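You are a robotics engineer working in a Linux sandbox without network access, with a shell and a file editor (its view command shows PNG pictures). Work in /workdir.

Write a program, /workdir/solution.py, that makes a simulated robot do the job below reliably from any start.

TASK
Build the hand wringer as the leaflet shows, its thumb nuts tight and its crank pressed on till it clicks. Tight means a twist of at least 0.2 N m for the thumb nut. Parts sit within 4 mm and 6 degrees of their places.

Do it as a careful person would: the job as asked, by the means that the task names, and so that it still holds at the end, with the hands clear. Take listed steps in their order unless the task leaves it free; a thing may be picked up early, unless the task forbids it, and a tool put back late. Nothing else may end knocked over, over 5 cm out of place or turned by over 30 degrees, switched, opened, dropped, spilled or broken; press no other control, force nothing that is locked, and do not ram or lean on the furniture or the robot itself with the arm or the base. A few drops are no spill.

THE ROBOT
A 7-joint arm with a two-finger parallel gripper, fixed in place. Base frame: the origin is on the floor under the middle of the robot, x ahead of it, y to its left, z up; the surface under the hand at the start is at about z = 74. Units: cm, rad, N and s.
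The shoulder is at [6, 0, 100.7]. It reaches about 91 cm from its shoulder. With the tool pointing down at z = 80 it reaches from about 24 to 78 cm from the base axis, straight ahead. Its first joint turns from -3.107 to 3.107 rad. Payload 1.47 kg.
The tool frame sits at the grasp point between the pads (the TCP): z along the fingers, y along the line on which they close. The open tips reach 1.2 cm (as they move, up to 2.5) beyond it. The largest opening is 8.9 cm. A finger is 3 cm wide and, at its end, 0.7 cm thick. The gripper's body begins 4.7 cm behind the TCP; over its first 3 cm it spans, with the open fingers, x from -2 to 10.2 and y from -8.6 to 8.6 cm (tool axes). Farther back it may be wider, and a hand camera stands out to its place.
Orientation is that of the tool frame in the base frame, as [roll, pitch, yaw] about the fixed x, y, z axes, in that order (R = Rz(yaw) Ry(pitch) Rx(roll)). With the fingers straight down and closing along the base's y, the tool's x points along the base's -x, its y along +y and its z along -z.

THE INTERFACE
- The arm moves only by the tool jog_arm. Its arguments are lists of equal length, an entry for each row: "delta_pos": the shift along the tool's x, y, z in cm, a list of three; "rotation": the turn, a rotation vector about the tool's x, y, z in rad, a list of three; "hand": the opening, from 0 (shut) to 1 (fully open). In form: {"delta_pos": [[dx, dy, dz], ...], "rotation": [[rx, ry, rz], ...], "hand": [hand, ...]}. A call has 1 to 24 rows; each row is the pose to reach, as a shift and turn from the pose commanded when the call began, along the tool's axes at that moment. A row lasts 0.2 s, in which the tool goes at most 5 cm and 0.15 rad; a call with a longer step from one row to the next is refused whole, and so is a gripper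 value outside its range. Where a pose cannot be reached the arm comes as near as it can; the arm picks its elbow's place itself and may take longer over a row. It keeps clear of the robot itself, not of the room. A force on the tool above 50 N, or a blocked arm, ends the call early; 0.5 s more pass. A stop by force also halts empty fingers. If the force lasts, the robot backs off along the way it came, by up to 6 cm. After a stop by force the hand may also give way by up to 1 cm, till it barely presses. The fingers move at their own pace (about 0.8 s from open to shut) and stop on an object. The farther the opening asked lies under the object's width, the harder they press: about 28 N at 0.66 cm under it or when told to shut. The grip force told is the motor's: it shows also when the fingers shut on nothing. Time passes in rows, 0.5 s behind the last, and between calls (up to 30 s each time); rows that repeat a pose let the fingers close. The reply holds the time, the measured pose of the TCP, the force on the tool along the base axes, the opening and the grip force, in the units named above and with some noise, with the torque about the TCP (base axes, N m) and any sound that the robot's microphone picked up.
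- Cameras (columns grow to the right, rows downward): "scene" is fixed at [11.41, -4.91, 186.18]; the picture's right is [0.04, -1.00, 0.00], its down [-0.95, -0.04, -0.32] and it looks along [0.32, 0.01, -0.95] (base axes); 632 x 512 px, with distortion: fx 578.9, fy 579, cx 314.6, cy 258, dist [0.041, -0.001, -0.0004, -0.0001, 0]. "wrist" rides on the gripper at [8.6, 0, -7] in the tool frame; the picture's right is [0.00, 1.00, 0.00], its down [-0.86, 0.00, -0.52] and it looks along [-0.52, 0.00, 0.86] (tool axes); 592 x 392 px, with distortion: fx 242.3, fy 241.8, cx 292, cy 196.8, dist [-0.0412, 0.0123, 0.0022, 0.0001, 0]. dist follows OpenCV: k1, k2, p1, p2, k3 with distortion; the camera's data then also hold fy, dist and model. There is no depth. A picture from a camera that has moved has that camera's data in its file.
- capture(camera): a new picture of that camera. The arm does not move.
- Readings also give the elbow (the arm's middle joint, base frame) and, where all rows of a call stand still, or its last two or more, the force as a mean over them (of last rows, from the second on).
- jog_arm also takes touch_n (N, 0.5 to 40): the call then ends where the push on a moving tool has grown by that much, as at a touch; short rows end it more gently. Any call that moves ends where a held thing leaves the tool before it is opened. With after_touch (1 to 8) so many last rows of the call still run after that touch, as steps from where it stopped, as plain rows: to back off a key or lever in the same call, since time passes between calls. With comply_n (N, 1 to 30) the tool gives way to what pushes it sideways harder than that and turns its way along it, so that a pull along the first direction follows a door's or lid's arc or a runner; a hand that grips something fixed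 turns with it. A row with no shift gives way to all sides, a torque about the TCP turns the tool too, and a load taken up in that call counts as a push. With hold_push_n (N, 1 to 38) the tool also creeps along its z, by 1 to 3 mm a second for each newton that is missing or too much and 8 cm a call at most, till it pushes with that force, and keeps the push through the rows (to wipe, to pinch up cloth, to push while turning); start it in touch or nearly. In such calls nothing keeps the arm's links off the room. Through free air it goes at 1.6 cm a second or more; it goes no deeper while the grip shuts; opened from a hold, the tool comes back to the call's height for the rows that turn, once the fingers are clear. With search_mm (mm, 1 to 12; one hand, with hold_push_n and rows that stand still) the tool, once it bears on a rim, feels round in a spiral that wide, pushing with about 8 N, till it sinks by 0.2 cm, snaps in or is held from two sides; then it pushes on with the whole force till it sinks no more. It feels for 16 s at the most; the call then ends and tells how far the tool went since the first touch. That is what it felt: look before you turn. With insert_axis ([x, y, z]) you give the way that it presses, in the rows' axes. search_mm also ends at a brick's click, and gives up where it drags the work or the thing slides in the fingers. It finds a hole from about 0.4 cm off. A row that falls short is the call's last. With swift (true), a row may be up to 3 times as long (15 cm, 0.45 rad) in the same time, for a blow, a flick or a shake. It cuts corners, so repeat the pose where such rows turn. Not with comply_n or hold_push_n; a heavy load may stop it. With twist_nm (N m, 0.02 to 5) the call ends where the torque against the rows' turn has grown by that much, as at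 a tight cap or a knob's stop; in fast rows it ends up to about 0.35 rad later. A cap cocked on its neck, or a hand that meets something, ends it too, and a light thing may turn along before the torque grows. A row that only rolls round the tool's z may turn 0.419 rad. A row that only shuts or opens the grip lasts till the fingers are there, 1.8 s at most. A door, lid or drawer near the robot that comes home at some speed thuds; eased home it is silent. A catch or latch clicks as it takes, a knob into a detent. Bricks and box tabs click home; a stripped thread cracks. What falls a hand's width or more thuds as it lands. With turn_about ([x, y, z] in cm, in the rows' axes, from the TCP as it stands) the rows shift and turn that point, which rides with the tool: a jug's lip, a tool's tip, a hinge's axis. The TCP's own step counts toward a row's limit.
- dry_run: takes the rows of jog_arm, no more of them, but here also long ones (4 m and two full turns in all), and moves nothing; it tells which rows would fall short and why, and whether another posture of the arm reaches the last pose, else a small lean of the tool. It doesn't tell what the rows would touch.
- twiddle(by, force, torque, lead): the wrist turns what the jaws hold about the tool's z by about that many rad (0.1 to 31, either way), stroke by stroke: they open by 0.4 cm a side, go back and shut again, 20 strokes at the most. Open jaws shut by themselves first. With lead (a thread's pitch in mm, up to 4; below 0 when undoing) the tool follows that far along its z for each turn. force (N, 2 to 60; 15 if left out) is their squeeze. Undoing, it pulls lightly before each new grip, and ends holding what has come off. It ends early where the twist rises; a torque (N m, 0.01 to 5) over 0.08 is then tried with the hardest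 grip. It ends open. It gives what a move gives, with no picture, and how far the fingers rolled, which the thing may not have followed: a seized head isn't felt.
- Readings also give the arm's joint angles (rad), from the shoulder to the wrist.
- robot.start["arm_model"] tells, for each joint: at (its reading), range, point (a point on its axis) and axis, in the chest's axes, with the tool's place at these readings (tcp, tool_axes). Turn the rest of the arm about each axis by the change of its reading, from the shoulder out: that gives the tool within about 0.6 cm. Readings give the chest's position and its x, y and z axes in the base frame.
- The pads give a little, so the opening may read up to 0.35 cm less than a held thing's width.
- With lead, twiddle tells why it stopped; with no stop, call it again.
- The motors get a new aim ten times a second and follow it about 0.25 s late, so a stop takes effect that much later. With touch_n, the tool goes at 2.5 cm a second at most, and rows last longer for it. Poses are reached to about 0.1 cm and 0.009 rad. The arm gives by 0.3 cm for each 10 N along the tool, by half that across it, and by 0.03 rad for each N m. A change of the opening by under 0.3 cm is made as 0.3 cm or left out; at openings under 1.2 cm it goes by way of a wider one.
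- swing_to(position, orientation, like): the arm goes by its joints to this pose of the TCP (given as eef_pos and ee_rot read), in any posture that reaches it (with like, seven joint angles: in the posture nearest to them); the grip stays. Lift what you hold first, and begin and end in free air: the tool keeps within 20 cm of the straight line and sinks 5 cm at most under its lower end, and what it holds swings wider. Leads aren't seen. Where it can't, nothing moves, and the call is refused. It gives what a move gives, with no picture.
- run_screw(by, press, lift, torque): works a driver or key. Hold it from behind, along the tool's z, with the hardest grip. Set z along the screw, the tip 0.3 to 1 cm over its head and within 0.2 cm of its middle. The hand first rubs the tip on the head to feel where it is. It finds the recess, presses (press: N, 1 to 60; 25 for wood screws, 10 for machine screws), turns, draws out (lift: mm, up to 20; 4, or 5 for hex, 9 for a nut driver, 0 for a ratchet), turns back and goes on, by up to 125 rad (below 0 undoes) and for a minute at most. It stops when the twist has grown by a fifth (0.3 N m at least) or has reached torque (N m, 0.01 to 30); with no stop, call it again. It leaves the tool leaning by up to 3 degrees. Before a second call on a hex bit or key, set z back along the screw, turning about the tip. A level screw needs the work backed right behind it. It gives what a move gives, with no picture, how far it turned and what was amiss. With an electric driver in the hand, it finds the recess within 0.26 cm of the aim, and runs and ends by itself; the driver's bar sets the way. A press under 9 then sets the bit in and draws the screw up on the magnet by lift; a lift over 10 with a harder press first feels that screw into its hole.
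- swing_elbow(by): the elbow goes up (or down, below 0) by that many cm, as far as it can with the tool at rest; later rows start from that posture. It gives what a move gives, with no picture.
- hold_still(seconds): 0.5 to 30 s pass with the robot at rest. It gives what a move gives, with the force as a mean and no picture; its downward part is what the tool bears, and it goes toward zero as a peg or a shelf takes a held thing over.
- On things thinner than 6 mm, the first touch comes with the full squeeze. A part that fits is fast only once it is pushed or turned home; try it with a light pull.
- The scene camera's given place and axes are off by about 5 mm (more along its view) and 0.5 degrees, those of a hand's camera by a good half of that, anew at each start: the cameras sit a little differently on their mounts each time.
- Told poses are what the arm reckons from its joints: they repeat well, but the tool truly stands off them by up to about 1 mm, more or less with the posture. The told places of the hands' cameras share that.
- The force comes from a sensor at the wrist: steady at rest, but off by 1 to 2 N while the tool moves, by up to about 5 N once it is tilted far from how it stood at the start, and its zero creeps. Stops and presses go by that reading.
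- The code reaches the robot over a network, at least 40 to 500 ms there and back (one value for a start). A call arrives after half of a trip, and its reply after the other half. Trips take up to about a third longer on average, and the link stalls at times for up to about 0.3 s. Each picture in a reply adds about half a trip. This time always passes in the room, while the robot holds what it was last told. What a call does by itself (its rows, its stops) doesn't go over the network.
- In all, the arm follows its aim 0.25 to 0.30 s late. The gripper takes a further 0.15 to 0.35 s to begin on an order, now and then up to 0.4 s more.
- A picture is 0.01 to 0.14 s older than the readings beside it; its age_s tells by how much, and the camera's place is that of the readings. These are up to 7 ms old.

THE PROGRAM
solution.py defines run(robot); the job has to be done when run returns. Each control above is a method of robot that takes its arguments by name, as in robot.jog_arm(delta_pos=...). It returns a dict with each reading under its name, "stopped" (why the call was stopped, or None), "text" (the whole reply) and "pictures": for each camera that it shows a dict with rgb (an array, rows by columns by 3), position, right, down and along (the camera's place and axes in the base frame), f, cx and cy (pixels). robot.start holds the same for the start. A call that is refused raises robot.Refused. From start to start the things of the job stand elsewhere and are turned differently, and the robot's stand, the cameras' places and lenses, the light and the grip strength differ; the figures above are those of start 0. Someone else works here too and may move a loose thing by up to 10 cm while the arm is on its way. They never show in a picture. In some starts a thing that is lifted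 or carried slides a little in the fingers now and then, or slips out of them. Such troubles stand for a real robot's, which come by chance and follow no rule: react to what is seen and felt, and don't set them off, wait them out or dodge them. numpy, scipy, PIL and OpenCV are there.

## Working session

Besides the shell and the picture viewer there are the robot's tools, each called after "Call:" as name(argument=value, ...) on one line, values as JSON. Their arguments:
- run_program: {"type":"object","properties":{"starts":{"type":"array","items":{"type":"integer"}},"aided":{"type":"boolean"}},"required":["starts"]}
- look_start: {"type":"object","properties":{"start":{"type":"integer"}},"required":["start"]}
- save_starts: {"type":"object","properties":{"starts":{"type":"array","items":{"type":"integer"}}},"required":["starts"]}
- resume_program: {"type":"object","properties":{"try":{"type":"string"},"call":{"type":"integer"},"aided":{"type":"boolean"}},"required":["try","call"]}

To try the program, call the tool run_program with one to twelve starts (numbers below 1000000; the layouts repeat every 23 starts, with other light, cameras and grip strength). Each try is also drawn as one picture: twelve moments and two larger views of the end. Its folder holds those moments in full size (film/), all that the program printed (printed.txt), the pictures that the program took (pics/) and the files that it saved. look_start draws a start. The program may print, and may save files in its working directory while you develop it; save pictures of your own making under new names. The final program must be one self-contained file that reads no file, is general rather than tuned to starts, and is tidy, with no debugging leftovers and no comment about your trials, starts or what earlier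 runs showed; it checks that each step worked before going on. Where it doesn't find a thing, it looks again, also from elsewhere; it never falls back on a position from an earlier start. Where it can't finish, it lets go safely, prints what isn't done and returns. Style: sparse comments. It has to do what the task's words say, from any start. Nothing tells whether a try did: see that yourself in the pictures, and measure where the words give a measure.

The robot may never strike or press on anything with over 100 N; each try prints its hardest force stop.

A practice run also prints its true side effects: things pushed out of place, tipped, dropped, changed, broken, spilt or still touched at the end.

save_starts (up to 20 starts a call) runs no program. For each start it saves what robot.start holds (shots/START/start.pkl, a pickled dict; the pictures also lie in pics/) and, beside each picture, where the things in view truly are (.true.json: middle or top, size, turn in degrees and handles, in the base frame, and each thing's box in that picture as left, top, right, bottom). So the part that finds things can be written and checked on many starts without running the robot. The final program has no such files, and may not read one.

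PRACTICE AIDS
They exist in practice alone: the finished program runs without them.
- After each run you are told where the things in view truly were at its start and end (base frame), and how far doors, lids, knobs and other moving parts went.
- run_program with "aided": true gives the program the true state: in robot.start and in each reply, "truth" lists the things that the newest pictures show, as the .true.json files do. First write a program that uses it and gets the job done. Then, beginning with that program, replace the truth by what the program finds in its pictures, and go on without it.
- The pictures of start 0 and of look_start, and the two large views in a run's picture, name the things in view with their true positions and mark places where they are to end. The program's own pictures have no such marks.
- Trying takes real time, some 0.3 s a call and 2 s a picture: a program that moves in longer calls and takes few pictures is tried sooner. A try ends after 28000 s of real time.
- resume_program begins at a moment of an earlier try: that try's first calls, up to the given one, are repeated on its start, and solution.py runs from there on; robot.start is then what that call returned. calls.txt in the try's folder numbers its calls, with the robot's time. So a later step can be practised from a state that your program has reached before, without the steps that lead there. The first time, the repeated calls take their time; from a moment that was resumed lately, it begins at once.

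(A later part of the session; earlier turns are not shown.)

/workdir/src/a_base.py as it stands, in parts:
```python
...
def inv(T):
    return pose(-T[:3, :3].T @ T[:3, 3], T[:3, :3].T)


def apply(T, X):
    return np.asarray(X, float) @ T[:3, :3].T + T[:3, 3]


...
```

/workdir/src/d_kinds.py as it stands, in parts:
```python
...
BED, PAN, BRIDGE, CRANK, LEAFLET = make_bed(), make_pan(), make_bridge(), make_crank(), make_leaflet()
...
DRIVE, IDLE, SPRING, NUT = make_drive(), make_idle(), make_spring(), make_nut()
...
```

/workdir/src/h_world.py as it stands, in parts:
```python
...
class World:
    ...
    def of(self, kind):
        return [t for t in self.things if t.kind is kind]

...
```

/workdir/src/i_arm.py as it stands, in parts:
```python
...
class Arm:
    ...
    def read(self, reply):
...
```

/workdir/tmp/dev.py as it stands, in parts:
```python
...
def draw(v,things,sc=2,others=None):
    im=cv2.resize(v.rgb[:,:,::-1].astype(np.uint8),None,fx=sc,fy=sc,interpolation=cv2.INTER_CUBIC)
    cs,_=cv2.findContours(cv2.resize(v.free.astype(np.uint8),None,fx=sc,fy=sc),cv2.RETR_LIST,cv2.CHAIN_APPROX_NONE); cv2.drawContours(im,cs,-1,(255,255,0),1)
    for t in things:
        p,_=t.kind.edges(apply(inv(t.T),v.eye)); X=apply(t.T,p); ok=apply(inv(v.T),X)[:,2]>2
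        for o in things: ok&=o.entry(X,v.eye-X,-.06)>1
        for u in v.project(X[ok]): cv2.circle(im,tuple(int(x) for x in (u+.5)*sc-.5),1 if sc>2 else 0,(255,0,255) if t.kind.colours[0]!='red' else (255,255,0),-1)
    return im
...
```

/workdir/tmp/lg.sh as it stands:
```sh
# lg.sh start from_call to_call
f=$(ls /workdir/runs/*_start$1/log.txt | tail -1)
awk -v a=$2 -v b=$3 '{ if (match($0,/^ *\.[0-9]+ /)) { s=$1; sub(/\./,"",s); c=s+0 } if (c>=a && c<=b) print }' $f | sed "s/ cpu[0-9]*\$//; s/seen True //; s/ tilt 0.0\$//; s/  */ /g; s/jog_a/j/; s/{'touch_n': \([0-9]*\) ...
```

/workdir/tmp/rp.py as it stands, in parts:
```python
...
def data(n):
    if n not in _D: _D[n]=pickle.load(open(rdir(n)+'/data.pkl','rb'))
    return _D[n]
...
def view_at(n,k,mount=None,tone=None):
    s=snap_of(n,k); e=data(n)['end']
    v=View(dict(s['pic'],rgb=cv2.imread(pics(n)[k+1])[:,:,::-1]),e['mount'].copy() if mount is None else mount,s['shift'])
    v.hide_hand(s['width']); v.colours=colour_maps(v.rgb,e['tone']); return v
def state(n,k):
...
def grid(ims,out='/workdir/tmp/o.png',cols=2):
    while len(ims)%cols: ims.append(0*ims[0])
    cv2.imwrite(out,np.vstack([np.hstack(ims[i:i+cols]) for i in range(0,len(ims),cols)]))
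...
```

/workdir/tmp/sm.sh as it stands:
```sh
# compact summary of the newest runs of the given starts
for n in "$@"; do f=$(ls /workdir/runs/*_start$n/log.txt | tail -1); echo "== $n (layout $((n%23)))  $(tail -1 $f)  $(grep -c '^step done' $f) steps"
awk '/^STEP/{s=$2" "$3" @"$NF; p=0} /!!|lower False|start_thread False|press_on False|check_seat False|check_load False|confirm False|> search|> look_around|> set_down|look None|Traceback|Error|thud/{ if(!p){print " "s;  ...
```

Call:
run_program(starts=[266,267,288], aided=true)

```text
start 266: the program ran to its end; ended at 182 s after 77 calls; force stops 0; side effects: none; picture: runs/025_start266/film.png
truly, at the start (base frame, cm): wringer bed middle [38.3, 40.7, 82.5], turned -107.0 degrees; drip pan middle [12.4, 68.7, 75.7], turned 44.0 degrees; pedestal block middle [48.6, 15.0, 77.4], turned 43.0 degrees; wooden block middle [52.5, 18.9, 76.9], turned 43.0 degrees; pressure block middle [56.4, 22.8, 76.7], turned 43.0 degrees; pedestal block middle [57.4, 6.2, 77.4], turned 47.0 degrees; wooden block middle [61.3, 10.1, 76.9], turned 47.0 degrees; pressure block middle [65.2, 14.0, 76.7], turned 47.0 degrees; drive roller middle [22.0, 59.0, 76.9], turned -46.0 degrees; idle roller middle [17.0, 63.9, 76.9], turned -46.0 degrees; wringer bridge middle [6.8, 74.4, 76.2], turned 44.0 degrees; pressure spring middle [59.1, 32.5, 76.1], turned 141.0 degrees; pressure spring middle [64.8, 21.4, 76.1], turned 121.0 degrees; pressure spring middle [76.4, 23.5, 76.1], turned 25.0 degrees; pressure spring middle [77.3, 13.2, 75.2], turned -108.0 degrees; thumb nut middle [44.6, 23.9, 74.8], turned -171.0 degrees
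truly, at the end (base frame, cm): wringer bed middle [38.3, 40.7, 82.5], turned -107.0 degrees; drip pan middle [7.0, 63.0, 75.7], turned 44.0 degrees; pedestal block middle [48.6, 15.0, 77.4], turned 43.0 degrees; wooden block middle [52.5, 18.9, 76.9], turned 43.0 degrees; pressure block middle [56.4, 22.8, 76.7], turned 43.0 degrees; pedestal block middle [57.4, 6.2, 77.4], turned 47.0 degrees; wooden block middle [61.3, 10.1, 76.9], turned 47.0 degrees; pressure block middle [65.2, 14.0, 76.7], turned 47.0 degrees; drive roller middle [22.0, 59.0, 76.9], turned -46.0 degrees; idle roller middle [16.8, 64.1, 76.9], turned -46.0 degrees; wringer bridge middle [6.8, 74.4, 76.2], turned 44.0 degrees; pressure spring middle [59.1, 32.5, 76.1], turned 141.0 degrees; pressure spring middle [64.8, 21.4, 76.1], turned 121.0 degrees; pressure spring middle [76.4, 23.5, 76.1], turned 25.0 degrees; pressure spring middle [77.3, 13.2, 75.2], turned -108.0 degrees; thumb nut middle [44.6, 23.9, 74.8], turned -171.0 degrees
Not done (the drip pan cannot be gripped): drip pan, pedestal block, pedestal block, drive roller, wooden block, wooden block, idle roller, pressure block, pressure block, spring, spring, spring, spring, bridge, thumb nut, thumb nut, thumb nut, thumb nut, crank

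start 267: the program ran to its end; ended at 2109 s after 806 calls; force stops 0; side effects: none; picture: runs/025_start267/film.png
truly, at the start (base frame, cm): wringer bed middle [40.8, 45.1, 82.5], turned -130.0 degrees; drip pan middle [15.9, 70.8, 75.7], turned 45.0 degrees; pedestal block middle [52.2, 18.5, 77.4], turned 43.0 degrees; wooden block middle [56.1, 22.4, 76.9], turned 43.0 degrees; pressure block middle [60.0, 26.3, 76.7], turned 43.0 degrees; pedestal block middle [61.0, 9.8, 77.4], turned 47.0 degrees; wooden block middle [63.3, 15.8, 76.9], turned -112.0 degrees; pressure block middle [68.7, 17.5, 76.7], turned 47.0 degrees; drive roller middle [25.7, 61.4, 76.9], turned -45.0 degrees; idle roller middle [20.6, 66.2, 76.9], turned -45.0 degrees; wringer bridge middle [10.2, 76.4, 76.2], turned 45.0 degrees; pressure spring middle [56.4, 33.5, 75.2], turned -166.0 degrees; pressure spring middle [72.7, 23.6, 76.1], turned 134.0 degrees; pressure spring middle [70.6, 21.2, 76.1], turned -33.0 degrees; pressure spring middle [77.9, 13.8, 75.2], turned 163.0 degrees; thumb nut middle [60.3, 39.8, 74.8], turned -100.0 degrees
truly, at the end (base frame, cm): wringer bed middle [40.7, 45.1, 82.5], turned -130.0 degrees; drip pan middle [40.8, 45.1, 76.9], turned 50.0 degrees; pedestal block middle [48.2, 54.0, 78.6], turned 50.0 degrees; wooden block middle [48.2, 54.0, 83.1], turned -130.0 degrees; pressure block middle [48.2, 53.9, 87.0], turned 50.0 degrees; pedestal block middle [33.2, 36.3, 78.6], turned -130.0 degrees; wooden block middle [33.2, 36.3, 83.1], turned 50.0 degrees; pressure block middle [33.3, 36.3, 87.0], turned -130.0 degrees; drive roller middle [39.7, 43.9, 81.1], turned 140.0 degrees; idle roller middle [40.7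, 45.1, 85.2], turned -40.0 degrees; wringer bridge middle [40.7, 45.1, 90.7], turned -130.0 degrees; pressure spring middle [35.6, 34.4, 88.2], turned 18.0 degrees; pressure spring middle [50.4, 52.0, 88.2], turned 5.0 degrees; thumb nut middle [35.6, 34.4, 91.0], turned 147.0 degrees; thumb nut middle [45.9, 55.8, 91.0], turned -76.0 degrees; thumb nut middle [31.0, 38.3, 91.0], turned -52.0 degrees

start 288: the program ran to its end; ended at 2486 s after 955 calls; force stops 0; side effects: none; picture: runs/025_start288/film.png
truly, at the start (base frame, cm): wringer bed middle [39.4, 46.8, 82.5], turned -132.0 degrees; drip pan middle [13.4, 74.7, 75.7], turned 47.0 degrees; pedestal block middle [48.6, 22.1, 77.4], turned 43.0 degrees; wooden block middle [65.1, 7.7, 76.6], turned -5.0 degrees; pressure block middle [56.4, 29.9, 76.7], turned 43.0 degrees; pedestal block middle [57.4, 13.3, 77.4], turned 47.0 degrees; wooden block middle [61.3, 17.2, 76.9], turned 47.0 degrees; pressure block middle [65.2, 19.2, 76.7], turned 47.0 degrees; drive roller middle [23.5, 65.6, 76.9], turned -43.0 degrees; idle roller middle [18.2, 70.2, 76.9], turned -43.0 degrees; wringer bridge middle [7.5, 80.2, 76.2], turned 47.0 degrees; pressure spring middle [51.9, 12.5, 74.7], turned 140.0 degrees; pressure spring middle [57.9, 22.9, 76.1], turned 138.0 degrees; pressure spring middle [66.1, 29.9, 76.1], turned -56.0 degrees; pressure spring middle [81.1, 23.1, 75.2], turned -7.0 degrees; thumb nut middle [42.1, 27.8, 74.8], turned 173.0 degrees
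truly, at the end (base frame, cm): wringer bed middle [39.4, 46.8, 82.5], turned -131.0 degrees; drip pan middle [39.4, 46.8, 76.9], turned 49.0 degrees; pedestal block middle [46.9, 55.5, 78.6], turned 49.0 degrees; wooden block middle [47.0, 55.5, 83.1], turned -131.0 degrees; pressure block middle [46.9, 55.5, 87.0], turned -130.0 degrees; pedestal block middle [31.7, 38.2, 78.6], turned -131.0 degrees; wooden block middle [31.7, 38.1, 83.1], turned -131.0 degrees; pressure block middle [31.8, 38.1, 87.0], turned -131.0 degrees; drive roller middle [38.4, 45.7, 81.1], turned 139.0 degrees; idle roller middle [39.4, 46.8, 85.2], turned -41.0 degrees; wringer bridge middle [39.4, 46.9, 90.7], turned 49.0 degrees; pressure spring middle [49.2, 53.5, 88.2], turned 3.0 degrees; pressure spring middle [34.0, 36.2, 88.2], turned -97.0 degrees; pressure spring middle [29.6, 40.2, 88.2], turned 158.0 degrees; pressure spring middle [44.6, 57.5, 88.2], turned 67.0 degrees; thumb nut middle [29.5, 40.1, 91.0], turned -114.0 degrees
```

```bash
cd /workdir; bash tmp/sm.sh 266 267 288 | cut -c1-150 | head -120
```

```text
== 266 (layout 13)  END real 216 cpu 67  0 steps
 drip pan @17
    !! pick Trouble the drip pan was not gripped
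    look None
    !! pick Trouble the drip pan was not gripped
   !! step Failure the drip pan cannot be gripped
== 267 (layout 14)  END real 3918 cpu 237  19 steps
 drip pan @17
    !! pick Lost the drip pan slipped out of the fingers
    > look_around drip pan
    lower False left [0.1 0.13 0.66]
 wooden block @146
    confirm False seen True s0.01 d[ 0. -0. 0.] a[0.03 0.01 0.32] terr [4.8 2.44 0.06] tilt 0.0
    !! pick Trouble the wooden block has been moved
 bridge [ @383
    lower False left [ 0.06 -0. 0.8 ]
    lower False left [ 0.07 -0.02 0.81]
    lower False left [ 0.04 -0.04 0.86]
    lower False left [0.07 0.03 2.07]
    lower False left [ 0.04 -0.01 1.97]
    lower False left [0.13 0.07 2.01]
    !! mount Trouble the bridge does not go on
    > set_down
 thumb nut @559
    > set_down
    > set_down
 crank [15.1 @722
    > set_down
== 288 (layout 12)  END real 4514 cpu 241  19 steps
 pedestal block @43
    lower False left [ 0.1 -0.07 0.55]
    lower False left [ 0.1 -0.04 0.61]
    lower False left [-0.06 0.13 15.12]
    lower False left [-0.08 0. 15.1 ]
    lower False left [ 0.19 -0.12 0.59]
    lower False left [ 0.06 -0.01 15.11]
    !! mount Trouble the pedestal block does not go on
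    > set_down
 pedestal block @143
    lower False left [0.01 0.02 0.46]
    lower False left [-0.02 0.03 0.4 ]
    lower False left [-0. 0.04 0.41]
    lower False left [-0. -0.04 14.82]
    lower False left [-0.06 0.11 14.68]
    lower False left [-0.01 0.05 0.45]
    !! mount Trouble the pedestal block does not go on
    > set_down
    lower False left [0. 0. 0.52]
    lower False left [-0.01 0.04 0.34]
 spring [11.5 @420
    !! pick Trouble the spring was not gripped
 spring [11.5 @499
    look None
 bridge [ @530
    lower False left [-0.01 0.03 0.72]
    lower False left [ 0.03 -0.03 0.34]
    lower False left [0.07 0.02 0.33]
    lower False left [0.31 0.21 2.04]
    lower False left [ 0.04 -0. 0.93]
    lower False left [0.05 0. 0.75]
    !! mount Trouble the bridge does not go on
    > set_down
 thumb nut @764
    > set_down
 crank [15.1 @872
    > set_down
```

View /workdir/runs/025_start266/film.png

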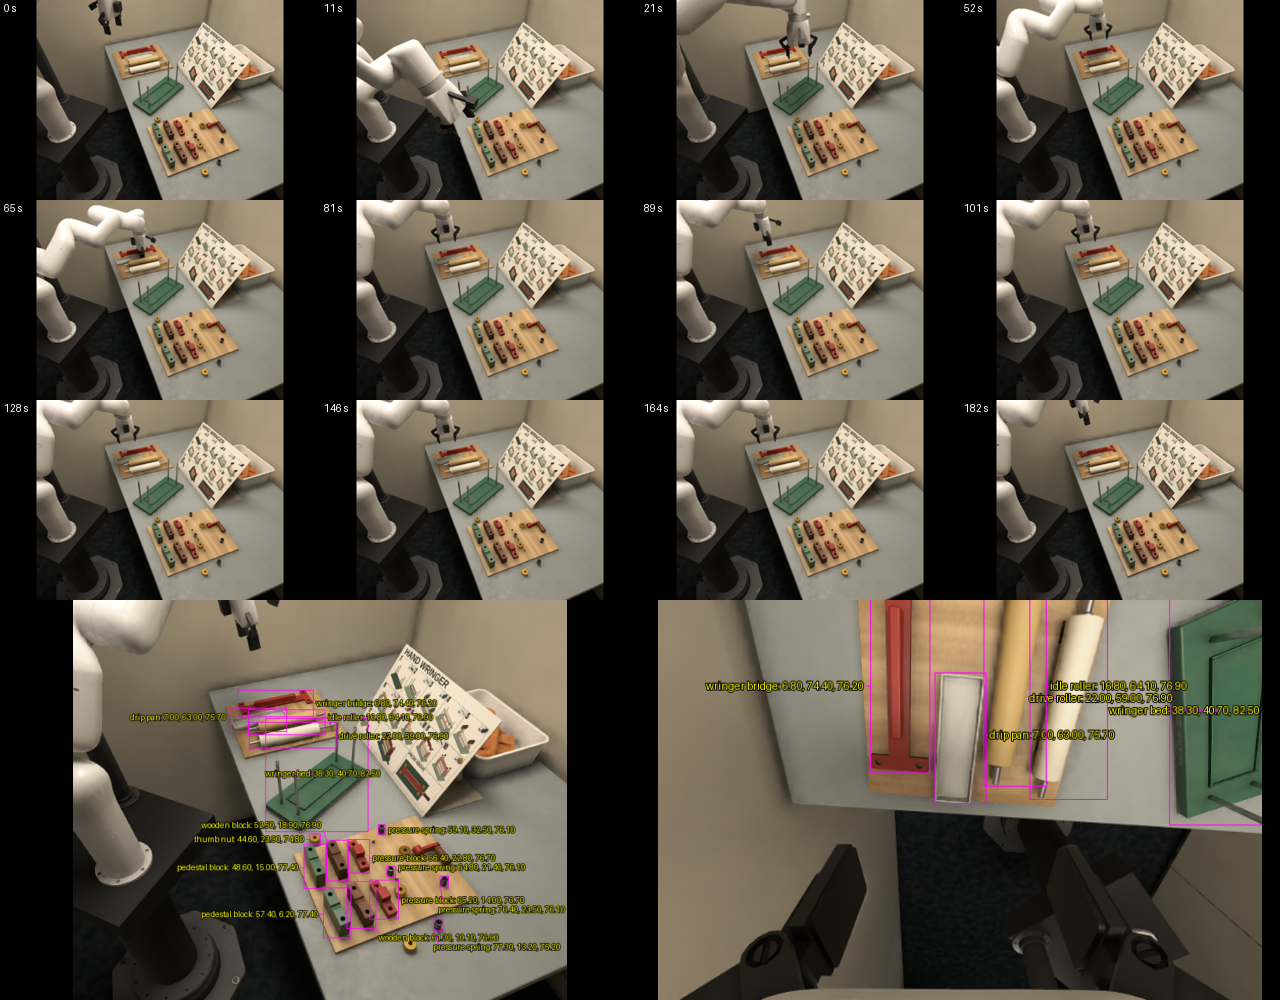

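```bash
cd /workdir && bash tmp/lg.sh 266 17 60 170 | grep -v "swing\|^ *snap" | head -70
```

```text
 look drip pan [12.36 68.64 75.69] yaw 44.0 tilt 0.1 s0.70 terr [-0.04 -0.06 -0.01]
 plan 1.3+0.1 w5.6/6.1/7.0 l0/-0 p[0. 0. 0.7] drop 0.0
 > pick
 .22 j 3 [0. 0. 0.] t59 [12.46 68.71 90.13] F [0.12 -0.07 -0.15] [0.02 0.04 0.01] w 6.08 
 .23 j 3 [-0.84 0.02 7.29] t61 [12.39 68.62 82.84] F [0.0 -0.1 0.0] [0.04 -0.01 0.0] w 6.08 
 confirm True s0.66 d[-0.01 0.03 -0.01] a[-0.03 0.53 0.07] terr [-0.04 -0.03 -0.02]
 .25 j 5 [ 0.04 -0.01 4.41] T5 t64 [12.43 68.65 78.49] F [-0.3 0.4 1.4] [-0.01 -0.03 0.0] w 6.08 
 .26 j 4 [0. 0. 0.6] T5 t65 [12.46 68.65 78.32] F [-0.2 -0.1 0.3] [0.02 -0.02 -0.01] w 6.08 row 4: TOUCH; the commanded pose now lies on the rows line as far along as the
 .27 j 3 [-0.04 -0.03 -4.47] t67 [12.45 68.75 82.92] F [0.0 0.0 -0.2] [0.0 0.01 -0.01] w 6.08 
 !! pick Trouble the drip pan was not gripped
 .28 j 3 [0. 0. 0.] t69 [12.45 68.74 82.89] F [0.17 0.03 -0.11] [0.03 0.03 0.0] w 8.88 
 look at drip pan [12.36 68.67 75.68] yaw 44.1 tilt 0.6 s0.70 terr [-0.04 -0.03 -0.02]
 .29 j 2 [-0.02 -0.02 -3. ] t70 [12.47 68.72 85.84] F [0.3 -0.3 -0.2] [0.04 0.05 -0.01] w 8.88 
 look None
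 look at drip pan [ 6.91 62.93 75.73] yaw 44.0 tilt 0.0 s0.67 terr [-0.09 -0.07 0.03]
 look drip pan [ 6.9 62.95 75.72] yaw 44.0 tilt 0.1 s0.70 terr [-0.1 -0.05 0.02]
 plan 6.2+0.1 w5.6/6.1/7.0 l0/-0 p[0. 0. 0.7] drop 0.0
 > pick
 .38 j 3 [0. 0. 0.] t89 [7.07 63.04 90.21] F [0.13 -0.09 0.1] [0.01 0.02 0.02] w 6.08 
 .39 j 3 [-0.85 -0.02 7.3 ] t91 [6.85 62.93 82.83] F [0.0 0.3 0.1] [-0.04 0.0 0.01] w 6.08 
 confirm True s0.69 d[ 0.01 0.01 -0.04] a[-0.21 0.47 0. ] terr [-0.09 -0.03 -0.02]
 .41 j 5 [0.04 0.01 4.44] T5 t94 [6.83 62.99 78.85] F [0.1 0.4 0.1] [0.03 0.01 0.02] w 6.08 row 5: TOUCH; the commanded pose now lies on the rows line as far along as the
 .42 j 3 [-0.03 -0.01 -3.94] t95 [6.98 62.93 82.9] F [0.2 -0.1 0.1] [0.03 0.04 0.01] w 6.08 
 !! pick Trouble the drip pan was not gripped
 .43 j 3 [0. 0. 0.] t97 [6.96 62.93 82.88] F [0.11 -0.08 -0.01] [0.04 0.01 0.01] w 8.88 
 look at drip pan [ 6.91 62.97 75.68] yaw 44.0 tilt 0.6 s0.70 terr [-0.09 -0.03 -0.02]
 .44 j 2 [-0.03 -0.01 -3. ] t99 [6.96 62.9 85.87] F [0.2 0.1 -0.1] [-0.01 0.03 0.01] w 8.88 
 look drip pan [ 6.9 62.96 75.69] yaw 44.0 tilt 0.6 s0.72 terr [-0.1 -0.04 -0.01]
 plan NONE
 plan NONE
 plan NONE
 plan NONE
 look at drip pan [ 6.9 62.96 75.69] yaw 44.0 tilt 0.6 s0.72 terr [-0.1 -0.04 -0.01]
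 look drip pan [ 6.88 62.96 75.69] yaw 44.1 tilt 0.0 s0.70 terr [-0.12 -0.04 -0.01]
 plan NONE
 plan NONE
 plan NONE
 plan NONE
 look at drip pan [ 6.88 62.96 75.69] yaw 44.1 tilt 0.0 s0.70 terr [-0.12 -0.04 -0.01]
 look drip pan [ 6.91 62.95 75.68] yaw 44.1 tilt 0.0 s0.71 terr [-0.09 -0.05 -0.02]
 plan NONE
 plan NONE
 plan NONE
 plan NONE
 look at drip pan [ 6.91 62.95 75.68] yaw 44.1 tilt 0.0 s0.71 terr [-0.09 -0.05 -0.02]
 look drip pan [ 6.91 62.95 75.73] yaw 44.1 tilt 0.1 s0.71 terr [-0.09 -0.05 0.03]
 plan NONE
 plan NONE
 plan NONE
 plan NONE
 look at drip pan [ 6.91 62.95 75.73] yaw 44.1 tilt 0.1 s0.71 terr [-0.09 -0.05 0.03]
```

```bash
cd /workdir && for f in $(ls runs/02[0-5]*/log.txt runs/01[89]*/log.txt); do awk -v f=$(basename $(dirname $f)) '/^STEP/{n++} n==1 && /plan /{p=$3" "$4} n==1 && /jog_a.*touch_n.: 5/{k++; if(k==2) {s=$0; sub(/.*} t[0-9]+ /,"",s); print f, p, substr(s,1,110)}}' $f; done | head -40; bash tmp/lg.sh 267 21 30 150 | head -20
```

```text
018_start230 w5.6/6.3/7.0 l0/0 [46.89, 34.78, 77.78] F [0.1, 0.2, 0.4] [-0.04, 0.02, 0.01] w 6.27  
018_start233 w5.6/6.3/7.0 l0/0 [46.93, 42.85, 77.75] F [0.0, -0.2, 0.0] [0.02, -0.01, -0.01] w 6.28  
018_start236 w5.6/6.3/7.0 l0/-0 [18.74, 64.77, 77.9] F [-0.4, 0.2, -0.1] [-0.03, -0.06, 0.0] w 6.29  
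018_start240 w5.6/6.3/7.0 l0/0 [8.46, 63.21, 77.83] F [0.0, -0.1, 0.0] [0.01, 0.0, 0.01] w 6.27  
021_start253 w5.6/6.3/7.0 l-30/-30 [47.02, 34.69, 78.15] F [-0.6, -0.9, -0.1] [0.13, -0.09, 0.06] w 6.28  
021_start254 w5.6/6.3/7.0 l-0/-0 [9.72, 70.67, 78.04] F [-1.4, 0.9, 1.2] [0.0, 0.0, -0.02] w 6.29  
021_start255 w5.6/6.3/7.0 l0/0 [9.17, 63.91, 77.84] F [0.4, 0.3, 0.0] [-0.01, 0.08, 0.01] w 6.29  
021_start257 w5.6/6.3/7.0 l-12/-12 [4.29, 71.43, 77.64] F [0.1, 0.1, 0.0] [0.0, 0.02, 0.0] w 6.28  
021_start258 w5.6/6.3/7.0 l-0/-0 [15.73, 64.14, 77.75] F [-0.1, 0.2, 0.0] [-0.03, -0.02, 0.0] w 6.28  
021_start259 w5.6/6.3/7.0 l6/-0 [18.58, 64.9, 77.74] F [-0.2, 0.2, 0.1] [-0.02, -0.03, 0.0] w 6.29  
021_start260 w5.6/6.3/7.0 l-12/-12 [14.67, 75.02, 77.71] F [-0.4, -0.6, 0.4] [0.07, -0.05, 0.01] w 6.29  
021_start261 w5.6/6.3/7.0 l-0/-0 [47.59, 42.46, 77.7] F [-0.1, 0.4, 0.2] [-0.04, 0.0, -0.01] w 6.28  
021_start262 w5.6/6.3/7.0 l0/0 [48.93, 47.43, 77.79] F [0.0, 0.2, 0.3] [0.01, -0.02, 0.01] w 6.27  
021_start264 w5.6/6.3/7.0 l0/-0 [48.09, 51.99, 77.77] F [0.1, 0.1, -0.4] [-0.01, 0.01, 0.01] w 6.27  
021_start265 w5.6/6.3/7.0 l-12/-12 [13.06, 74.42, 77.66] F [0.3, -0.6, 0.2] [0.08, 0.05, 0.02] w 6.29  
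021_start268 w5.6/6.3/7.0 l0/0 [46.83, 38.87, 77.75] F [0.0, 0.1, 0.3] [-0.01, 0.01, 0.01] w 6.28  
025_start266 w5.6/6.1/7.0 l0/-0 [12.46, 68.65, 78.32] F [-0.2, -0.1, 0.3] [0.02, -0.02, -0.01] w 6.08  row 4: TOUCH; the commanded pose now li
025_start267 w5.6/6.1/7.0 l0/0 [15.77, 70.8, 77.76] F [-0.1, -0.1, 0.1] [0.02, -0.02, 0.0] w 6.08  
025_start288 w5.6/6.1/7.0 l-12/-12 [13.03, 74.46, 77.61] F [0.1, 0.0, -0.2] [0.01, 0.01, 0.01] w 6.07  
 .22 j 3 [0. 0. 0.] t56 [15.87 70.83 90.12] F [-0.03 -0.09 -0.11] [0.03 -0.03 0.0] w 6.08 
 .23 j 3 [-0.86 0. 7.33] t58 [15.71 70.8 82.8] F [-0.1 -0.3 0.0] [0.05 -0.03 0.0] w 6.08 
 snap #12
 confirm True s0.72 d[0. 0.03 0.01] a[0.26 0.66 0.04] terr [-0.19 -0.01 -0.07]
 .25 j 5 [0.04 0.01 4.39] T5 t62 [15.77 70.84 78.38] F [0.0 -0.1 -0.1] [0.03 -0.01 0.0] w 6.08 
 .26 j 4 [0. 0.01 0.6 ] T5 t63 [15.77 70.8 77.76] F [-0.1 -0.1 0.1] [0.02 -0.02 0.0] w 6.08 
 .27 j 3 [0. 0. 0.] t65 [15.77 70.81 77.79] F [-0.09 -0.15 0.15] [-0.06 0.1 0.02] w 5.6 
 snap #13
 memorise d[ 0.02 -0. 0.04] a[ 0.01 0.13 -0.18] terr [-0.2 0. -0.08]
 .29 j 4 [-0.03 -0.06 -5. ] t67 [15.82 70.8 82.77] F [-0.1 -0.1 -0.1] [0.03 -0.01 -0.01] w 0.0 row 4: the held thing left the tool; the commanded pose
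 !! pick Lost the drip pan slipped out of the fingers
 .30 j 13 [-0.02 -0.05 -4. ] t70 [15.81 70.83 86.75] F [-0.13 -0.23 -0.05] [0.03 -0.01 0.0] w 0.0 
```

```bash
cd /workdir && export OMP_NUM_THREADS=1 OPENBLAS_NUM_THREADS=1 && grep -n "snap #" runs/025_start266/log.txt | head -20 | tr '\n' ' '; python3 - <<'E' 2>&1 | tail -20
exec(open('/workdir/tmp/rp.py').read())
ims=[]
for s in data(266)['snaps']:
    if s['by']=='confirm':
        k=s['n']; j=state(266,k); v=view_at(266,k); t=j.world.of(PAN)[0]
        ims.append(draw(v,j.world.things,1.2))
        for o in j.world.things:
            if o.kind in (IDLE,BRIDGE,PAN): print(k,o.kind.name,apply(inv(t.T),o.middle),[ (x['centre'],x['size']) for x in s['truth'] if x['name'].endswith(o.kind.name)])
grid(ims)
E
```

```text
2: snap #1 cpu0 4: snap #2 cpu0 6: snap #3 cpu0 8: snap #4 cpu0 10: snap #5 cpu0 12: snap #7 cpu0 14: snap #8 cpu0 16: snap #9 cpu0 44:  snap #10 cpu0 46:  snap #11 cpu0 52:   snap #12 cpu0 62:  snap #13 cpu0 64:  snap #14 cpu0 68:  snap #15 cpu0 70:  snap #16 cpu0 76:   snap #17 cpu0 85:  snap #18 cpu0 87:  snap #19 cpu0 95:  snap #20 cpu0 97:  snap #21 cpu0 12 bridge [-0.01  8.03  1.36] [([6.8, 74.4, 76.2], [25.2, 8.4, 2.6])]
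12 drip pan [0.   0.   0.76] [([12.4, 68.7, 75.7], [18.0, 5.6, 1.6])]
12 idle roller [-0.02 -6.57  1.98] [([17.0, 63.9, 76.9], [4.0, 4.0, 26.0])]
17 bridge [7.84 8.34 1.35] [([6.8, 74.4, 76.2], [25.2, 8.4, 2.6])]
17 drip pan [-0.    0.    0.76] [([7.0, 63.0, 75.7], [18.0, 5.6, 1.6])]
17 idle roller [ 7.85 -6.26  1.93] [([17.0, 63.9, 76.9], [4.0, 4.0, 26.0])]
```

View /workdir/tmp/o.png

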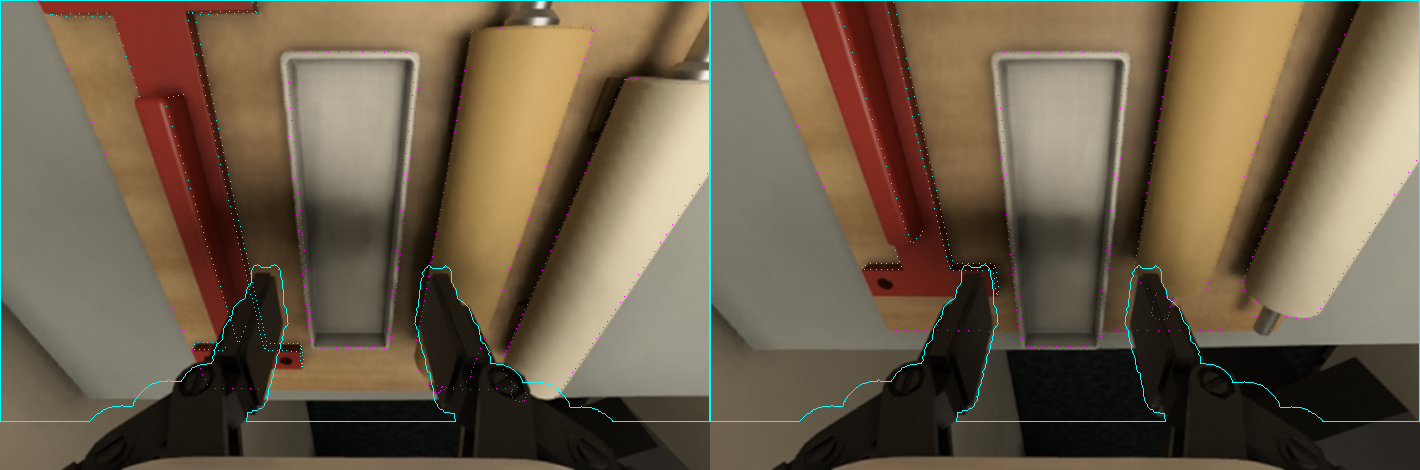

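```bash
cd /workdir && bash tmp/lg.sh 288 50 143 165 | grep -v "swing\|^ *snap" | head -120
```

```text
 .50 j 3 [0. 0. 0.] t120 [47.89 22.4 89.25] F [0.02 0.2 0.01] [0.0 -0.02 0.0] w 3.6 
 .51 j 2 [ 0.4 0. -4.32] t121 [47.92 22.39 93.62] F [-0.2 0.3 -0.1] [-0.05 -0.03 0.0] w 3.6 
 .53 j 4 [ 4.51 -0.02 7.79] t126 [46.03 25.01 84.6] F [0.1 0.3 0.0] [-0.04 0.01 -0.02] w 3.6 
 confirm True s0.76 d[-0.01 -0. -0.02] a[ 0.03 -0.07 0.09] terr [0.01 0.07 0.01]
 .55 j 5 [ 2.22 -0.03 3.83] T5 t129 [46.01 24.95 80.15] F [-0.1 0.1 0.0] [-0.02 -0.01 0.01] w 3.6 
 .56 j 4 [ 0.3 -0. 0.52] T5 t131 [45.93 24.97 79.63] F [0.0 -0.1 0.2] [0.01 0.02 0.01] w 3.6 
 .57 j 3 [0. 0. 0.] t133 [45.94 24.98 79.64] F [0.03 0.23 0.28] [-0.05 0.02 0.01] w 2.24 
 memorise d[ 0.03 0.02 -0.05] a[-0. 0.22 -0.34] terr [-0.05 0.1 0.01]
 .59 j 4 [-2.51 0.02 -4.33] t134 [45.96 24.93 84.6] F [-0.1 0.1 -1.9] [0.04 0.04 0.0] w 2.24 
 > mount
 .60 j 7 [ -7.52 0.06 -12.98] t137 [45.93 24.94 99.59] F [0.0 0.3 -2.1] [0.01 0.04 -0.01] w 2.24 
 .64 j 1 [ 0.69 -1.51 1.29] t144 [48.92 51.79 98.17] F [0.0 0.1 -2.2] [-0.05 -0.04 0.01] w 2.24 
 .65 j 1 [ 0.69 -1.51 1.29] T12 t145 [49.9 53.02 96.75] F [0.0 0.4 -1.8] [-0.12 -0.06 0.02] w 2.24 
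 check_load True s0.78 d[ 0.05 -0. -0.05] a[ 0.01 -0.23 -0.04] terr [ 0.07 -0.06 0.05]
 track_bed True s0.69 d[ 0.01 0.01 -0.03] a[ 0. -0. -0.12]
 > to [49.84 52.96 80.68]
 .67 j 4 [0.28 0.01 0.57] T9 t148 [49.8 53.02 96.02] F [-0.2 0.7 -1.9] [-0.15 -0.09 0.04] w 2.24 
 .68 j 11 [ 0.55 -0.01 0.95] T9 t151 [49.89 52.94 94.97] F [0.4 0.0 -2.2] [-0.08 -0.06 0.02] w 2.24 
 .69 j 15 [ 6.64 -0.07 11.47] T9 t157 [49.91 52.93 81.71] F [1.1 -2.3 -1.1] [-0.15 -0.13 0.06] w 2.24 
 .70 j 12 [ 0.65 -0.01 1.12] T9 t160 [49.92 52.91 81.28] F [-0.3 -1.2 -0.2] [0.06 -0.09 0.02] w 2.24 row 10: TOUCH; the commanded pose now lies on the rows line as f
 .71 j 1 [-0.02 -0.01 -0.22] t161 [49.9 52.93 81.38] F [0.1 0.4 -2.2] [-0.12 -0.05 0.03] w 2.24 
 .72 j 11 [ 0.55 -0.01 0.95] T9 t163 [49.94 52.89 81.23] F [-0.3 -1.4 0.0] [0.06 -0.08 0.01] w 2.24 row 7: TOUCH; the commanded pose now lies on the rows line as far
 lower False left [ 0.1 -0.07 0.55]
 .73 j 16 [ -7.73 0.05 -13.33] t167 [49.95 52.97 96.6] F [0.0 0.2 -1.9] [-0.09 -0.06 0.01] w 2.24 
 .74 j 1 [-0.08 0.01 0.04] T12 t168 [49.83 53.05 96.7] F [-0.1 0.5 -1.9] [-0.13 -0.08 0.03] w 2.24 
 check_load True s0.82 d[ 0.06 -0. -0.04] a[ 0.01 0.05 -0.04] terr [ 0.17 -0.06 0.01]
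 track_bed True s0.69 d[ 0.01 -0.01 0. ] a[ 0. -0. -0.05]
 > to [49.81 52.99 80.68]
 .76 j 4 [0.27 0.02 0.54] T9 t170 [49.84 53.02 96.09] F [0.2 0.3 -2.0] [-0.09 -0.03 0.04] w 2.24 
 .77 j 11 [ 0.55 -0.01 0.95] T9 t173 [49.89 52.97 94.99] F [1.9 -1.2 -2.3] [-0.22 -0.13 0.06] w 2.24 
 .78 j 15 [ 6.65 -0.07 11.46] T9 t179 [49.9 52.94 81.83] F [1.6 -2.2 -0.9] [-0.21 -0.21 0.06] w 2.24 
 .79 j 12 [ 0.65 -0.01 1.12] T9 t182 [49.91 52.95 81.29] F [0.6 -1.1 -0.6] [-0.06 -0.06 0.06] w 2.24 row 10: TOUCH; the commanded pose now lies on the rows line as f
 .80 j 1 [-0.01 -0.04 -0.22] t183 [49.9 52.96 81.33] F [-0.2 -2.2 -2.6] [-0.19 -0.13 0.06] w 2.24 
 .81 j 11 [ 0.56 -0.01 0.96] T9 t185 [49.91 52.95 81.29] F [-0.2 -0.6 -0.4] [-0.08 -0.02 0.09] w 2.24 row 7: TOUCH; the commanded pose now lies on the rows line as f
 lower False left [ 0.1 -0.04 0.61]
 .82 j 16 [ -7.71 0.06 -13.26] t189 [49.8 53.03 96.52] F [-0.3 0.3 -2.2] [-0.08 -0.09 0.0] w 2.24 
 .83 j 1 [-0.09 0.04 0.05] T12 t190 [49.81 53.12 96.59] F [0.0 0.2 -1.8] [-0.09 -0.06 0.01] w 2.24 
 check_load True s0.80 d[ 0.05 -0. -0.04] a[ 0. -0.01 -0.03] terr [ 0.22 -0.16 0.03] tilt 1.0
 track_bed True s0.67 d[ 0.02 -0.02 0. ] a[ 0. -0. 0.02]
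 > to [49.69 52.93 80.67]
 .85 j 4 [0.27 0.14 0.55] T9 t192 [49.73 53.03 95.99] F [0.0 0.2 -1.7] [-0.11 -0.06 0.02] w 2.24 
 .86 j 11 [ 0.55 -0.01 0.95] T9 t195 [49.66 53.03 95.81] F [-0.3 0.5 0.5] [-0.09 -0.08 0.02] w 2.24 row 10: TOUCH; the commanded pose now lies on the rows line as fa
 .87 j 1 [-0.18 -0.05 -0.13] t196 [49.63 53.11 95.87] F [-0.2 0.3 -2.0] [-0.1 -0.07 0.01] w 2.24 
 .88 j 11 [ 0.54 -0.01 0.94] T9 t198 [49.63 53.06 95.79] F [-0.5 1.2 1.0] [-0.07 -0.07 0.02] w 2.24 row 9: TOUCH; the commanded pose now lies on the rows line as far
 lower False left [-0.06 0.13 15.12]
 .89 j 1 [-0.42 0. -0.72] t199 [49.59 52.99 96.59] F [-0.4 -0.1 -1.8] [-0.05 -0.11 -0.03] w 2.24 
 .90 j 1 [ 0.07 -0.09 -0.04] T12 t200 [49.68 53.02 96.56] F [-0.1 0.3 -1.6] [-0.11 -0.1 0.03] w 2.24 
 check_load True s0.77 d[ 0.05 -0. -0.04] a[ 0. 0.01 -0.05] terr [ 0.24 -0.17 0.14] tilt 1.0
 track_bed True s0.68 d[-0.03 0.03 0.03] a[ 0. -0. 0.01]
 > to [49.77 53.18 80.69]
 .92 j 3 [ 0.2 -0.1 0.55] T9 t202 [49.69 53.15 96.06] F [-0.2 0.2 -1.7] [-0.1 -0.11 0.01] w 2.24 
 .93 j 11 [ 0.55 -0.01 0.95] T9 t205 [49.69 53.18 95.79] F [-0.4 0.4 0.2] [-0.1 -0.08 0.02] w 2.24 row 10: TOUCH; the commanded pose now lies on the rows line as far
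 lower False left [-0.08 0. 15.1 ]
 .94 j 1 [-0.43 0. -0.74] t206 [49.71 53.18 96.61] F [-0.3 0.4 -1.2] [-0.14 -0.12 0.03] w 2.24 
 .95 j 1 [-0. 0.1 0. ] T12 t207 [49.72 53.18 96.57] F [-0.1 0.2 -1.7] [-0.09 -0.08 0.03] w 2.24 
 check_load True s0.76 d[ 0.05 -0. -0.04] a[-0.01 0. -0.05] terr [ 0.32 -0.17 0.13]
 track_bed True s0.67 d[ 0.02 -0.01 -0.01] a[ 0. -0. 0.]
 > to [49.74 53.04 80.68]
 .97 j 4 [0.38 0.02 0.49] T9 t208 [49.72 53.09 95.99] F [-0.2 0.3 -1.7] [-0.1 -0.1 0.0] w 2.24 
 .98 j 11 [ 0.55 -0.01 0.95] T9 t212 [49.82 52.93 94.91] F [1.3 -2.0 -0.9] [-0.17 -0.15 0.06] w 2.24 
 .99 j 15 [ 6.65 -0.08 11.46] T9 t218 [49.85 52.92 81.7] F [2.5 -2.2 -0.4] [-0.07 -0.05 0.01] w 2.24 
 .100 j 12 [ 0.65 -0.01 1.12] T9 t220 [49.89 52.93 81.31] F [1.9 -1.9 0.0] [-0.04 0.03 0.02] w 2.24 row 10: TOUCH; the commanded pose now lies on the rows line as fa
 .101 j 1 [ 0.06 -0.02 -0.26] t221 [49.89 52.91 81.4] F [0.8 -1.0 -1.9] [-0.15 -0.15 0.01] w 2.24 
 .102 j 11 [ 0.57 -0.01 0.98] T9 t224 [49.93 52.92 81.27] F [-0.5 -0.9 0.0] [0.01 -0.13 0.01] w 2.24 row 8: TOUCH; the commanded pose now lies on the rows line as fa
 lower False left [ 0.19 -0.12 0.59]
 .103 j 16 [ -7.72 0.08 -13.28] t228 [49.94 52.93 96.63] F [-0.2 0.6 -2.0] [-0.13 -0.08 0.04] w 2.24 
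 .104 j 1 [-0.26 0.02 0.15] T12 t229 [49.67 53.15 96.67] F [-0.4 0.1 -1.5] [-0.09 -0.14 -0.01] w 2.24 
 check_load True s0.75 d[ 0.05 -0.01 -0.05] a[-0.04 -0.05 -0.08] terr [ 0.33 -0.23 0.12] tilt 1.0
 track_bed True s0.67 d[-0.01 0.01 0. ] a[ 0. -0. -0.01]
 > to [49.5 53.25 80.67]
 .106 j 4 [0.13 0.03 0.62] T9 t231 [49.54 53.23 96.01] F [-0.4 0.8 -1.6] [-0.17 -0.14 0.03] w 2.24 
 .107 j 11 [ 0.55 -0.01 0.95] T9 t234 [49.56 53.24 95.78] F [0.0 0.6 0.5] [-0.12 -0.12 0.03] w 2.24 row 10: TOUCH; the commanded pose now lies on the rows line as fa
 lower False left [ 0.06 -0.01 15.11]
 .108 j 1 [-0.42 0. -0.73] t235 [49.47 53.24 96.58] F [-0.2 0.2 -1.8] [-0.1 -0.08 0.0] w 2.24 
 !! mount Trouble the pedestal block does not go on
 > lay_aside
 > set_down
 .109 j 2 [-0.78 3.01 -1.65] T12 t237 [47.59 50.88 98.51] F [-0.4 0.2 -1.8] [-0.1 -0.1 0.01] w 2.24 
 .111 j 7 [ 7.52 -0.08 12.98] t242 [53.26 25.01 83.53] F [-0.4 0.5 -1.7] [-0.03 -0.14 0.07] w 2.24 
 check_load True s0.79 d[ 0.04 -0.01 -0.03] a[-0.04 0.05 -0.04] terr [0.39 0.35 0.09] tilt 1.0
 .113 j 1 [-0.04 0.01 0.03] t243 [53.21 24.99 83.45] F [-0.3 0.3 -1.6] [0.01 -0.1 0.04] w 2.24 
 .114 j 7 [ 1.51 -0.01 2.59] T4 t245 [53.22 24.99 80.41] F [-0.1 0.5 -1.5] [-0.01 -0.12 0.07] w 2.24 
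 .115 j 8 [ 0.55 -0.01 0.95] T4 t248 [53.24 24.95 79.62] F [-0.7 0.1 0.6] [0.0 -0.09 0.06] w 2.24 row 8: TOUCH; the commanded pose now lies on the rows line as far a
 .116 j 3 [0. 0. 0.] t250 [53.24 24.95 79.61] F [-0.52 0.16 0.43] [-0.03 -0.06 0.05] w 3.6 
 .117 j 3 [-3.01 0.03 -5.19] t251 [53.19 24.93 85.57] F [-0.4 0.2 0.1] [-0.02 -0.05 0.03] w 3.6 
 .118 j 3 [0. 0. 0.] t253 [53.22 24.95 85.61] F [-0.36 0.25 0.3] [-0.01 -0.1 0.04] w 8.88 
 look at pedestal block [50.24 23.4 77.49] yaw -62.1 tilt 0.2 s0.79 terr [ 0.44 0.3 -3.71] tilt 1.0
 look pedestal block [49.79 23.18 77.43] yaw 117.9 tilt 0.1 s0.74 terr [-0.01 0.08 0.03]
 plan 0.9+1.1 w2.2/3.6/3.6 l-30/-30 p[0. 2.6 2.5] drop 0.0
 > pick
 .123 j 3 [0. 0. 0.] t272 [49.45 23.58 89.45] F [-0.33 0.29 0.39] [-0.03 -0.05 -0.01] w 3.56 
 .125 j 2 [-1.5 -0. 2.6] t275 [46.34 21.37 84.6] F [-0.3 0.2 0.4] [-0.04 -0.03 -0.04] w 3.56 
 confirm True s0.75 d[0. 0. 0.] a[-0.02 -0.16 -0.02] terr [-0.01 0.09 0.03]
 .127 j 5 [-2.21 -0.01 3.81] T5 t278 [46.38 21.37 80.28] F [-0.4 0.4 0.8] [-0.08 -0.01 -0.04] w 3.56 
 .128 j 4 [-0.3 -0. 0.52] T5 t280 [46.33 21.33 79.65] F [-0.1 0.3 0.3] [-0.06 0.0 -0.03] w 3.56 
 .129 j 3 [0. 0. 0.] t282 [46.33 21.33 79.66] F [-0.24 0.46 0.59] [-0.09 0.01 -0.04] w 2.24 
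 memorise d[-0.04 -0.01 -0.02] a[-0.07 -0.25 -0.11] terr [-0.04 0.1 0.02]
 .131 j 4 [ 2.51 0.02 -4.32] t284 [46.29 21.38 84.62] F [-0.4 0.7 -1.6] [-0.14 0.03 -0.07] w 2.24 
 > mount
 .132 j 7 [ 7.54 0.05 -12.97] t286 [46.33 21.37 99.62] F [-0.5 0.4 -1.4] [-0.12 0.03 -0.06] w 2.24 
 .134 j 1 [-0.69 1.5 1.29] t291 [49.05 51.73 98.21] F [-0.1 0.3 -1.6] [-0.11 -0.09 0.03] w 2.24 
 .135 j 1 [-0.69 1.5 1.29] T12 t294 [50.0 52.85 96.64] F [-0.5 0.0 -1.8] [-0.07 -0.13 -0.01] w 2.24 
 check_load True s0.86 d[-0.01 -0. -0.01] a[ 0.05 -0.26 -0.04] terr [-0.02 0.06 0.08]
 track_bed True s0.80 d[-0. 0.04 0.03] a[0. 0. 0.13]
 > to [49.94 52.94 80.75]
 .137 j 3 [-0.26 0.01 0.54] T9 t296 [50.0 52.87 96.13] F [-0.4 0.1 -1.4] [-0.1 -0.14 -0.02] w 2.24 
 .138 j 11 [-0.56 0. 0.95] T9 t299 [49.91 52.92 95.0] F [-0.1 0.4 -1.6] [-0.12 -0.08 0.03] w 2.24 
 .139 j 15 [-6.7 0.04 11.43] T9 t305 [49.88 52.91 81.7] F [-0.2 0.7 -1.3] [-0.17 -0.11 0.04] w 2.24 
 .140 j 12 [-0.66 0. 1.12] T9 t308 [49.94 52.94 80.87] F [-0.6 0.2 0.6] [-0.1 -0.07 0.04] w 2.24 row 12: TOUCH; the commanded pose now lies on the rows line as far a
 lower True left [0. 0. 0.12]
 .141 j 3 [0. 0. 0.] t310 [49.94 52.94 80.87] F [-0.41 0.37 0.49] [-0.08 -0.07 0.03] w 3.6 
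 .142 j 8 [ 8.07 -0.05 -13.76] t313 [49.88 52.92 96.74] F [-0.6 0.3 0.1] [-0.06 -0.08 -0.01] w 3.6 
 track_bed True s0.61 d[-0. 0.01 0. ] a[ 0. -0. 0.06]
 check_seat True s0.70 d[ 0.06 0.05 -0.2 ] a[ 1.09 -1.85 -0.03] terr [ 0.01 0.02 -0.05]
step done
STEP pedestal block [11.5 0. 2.1] call 143
```

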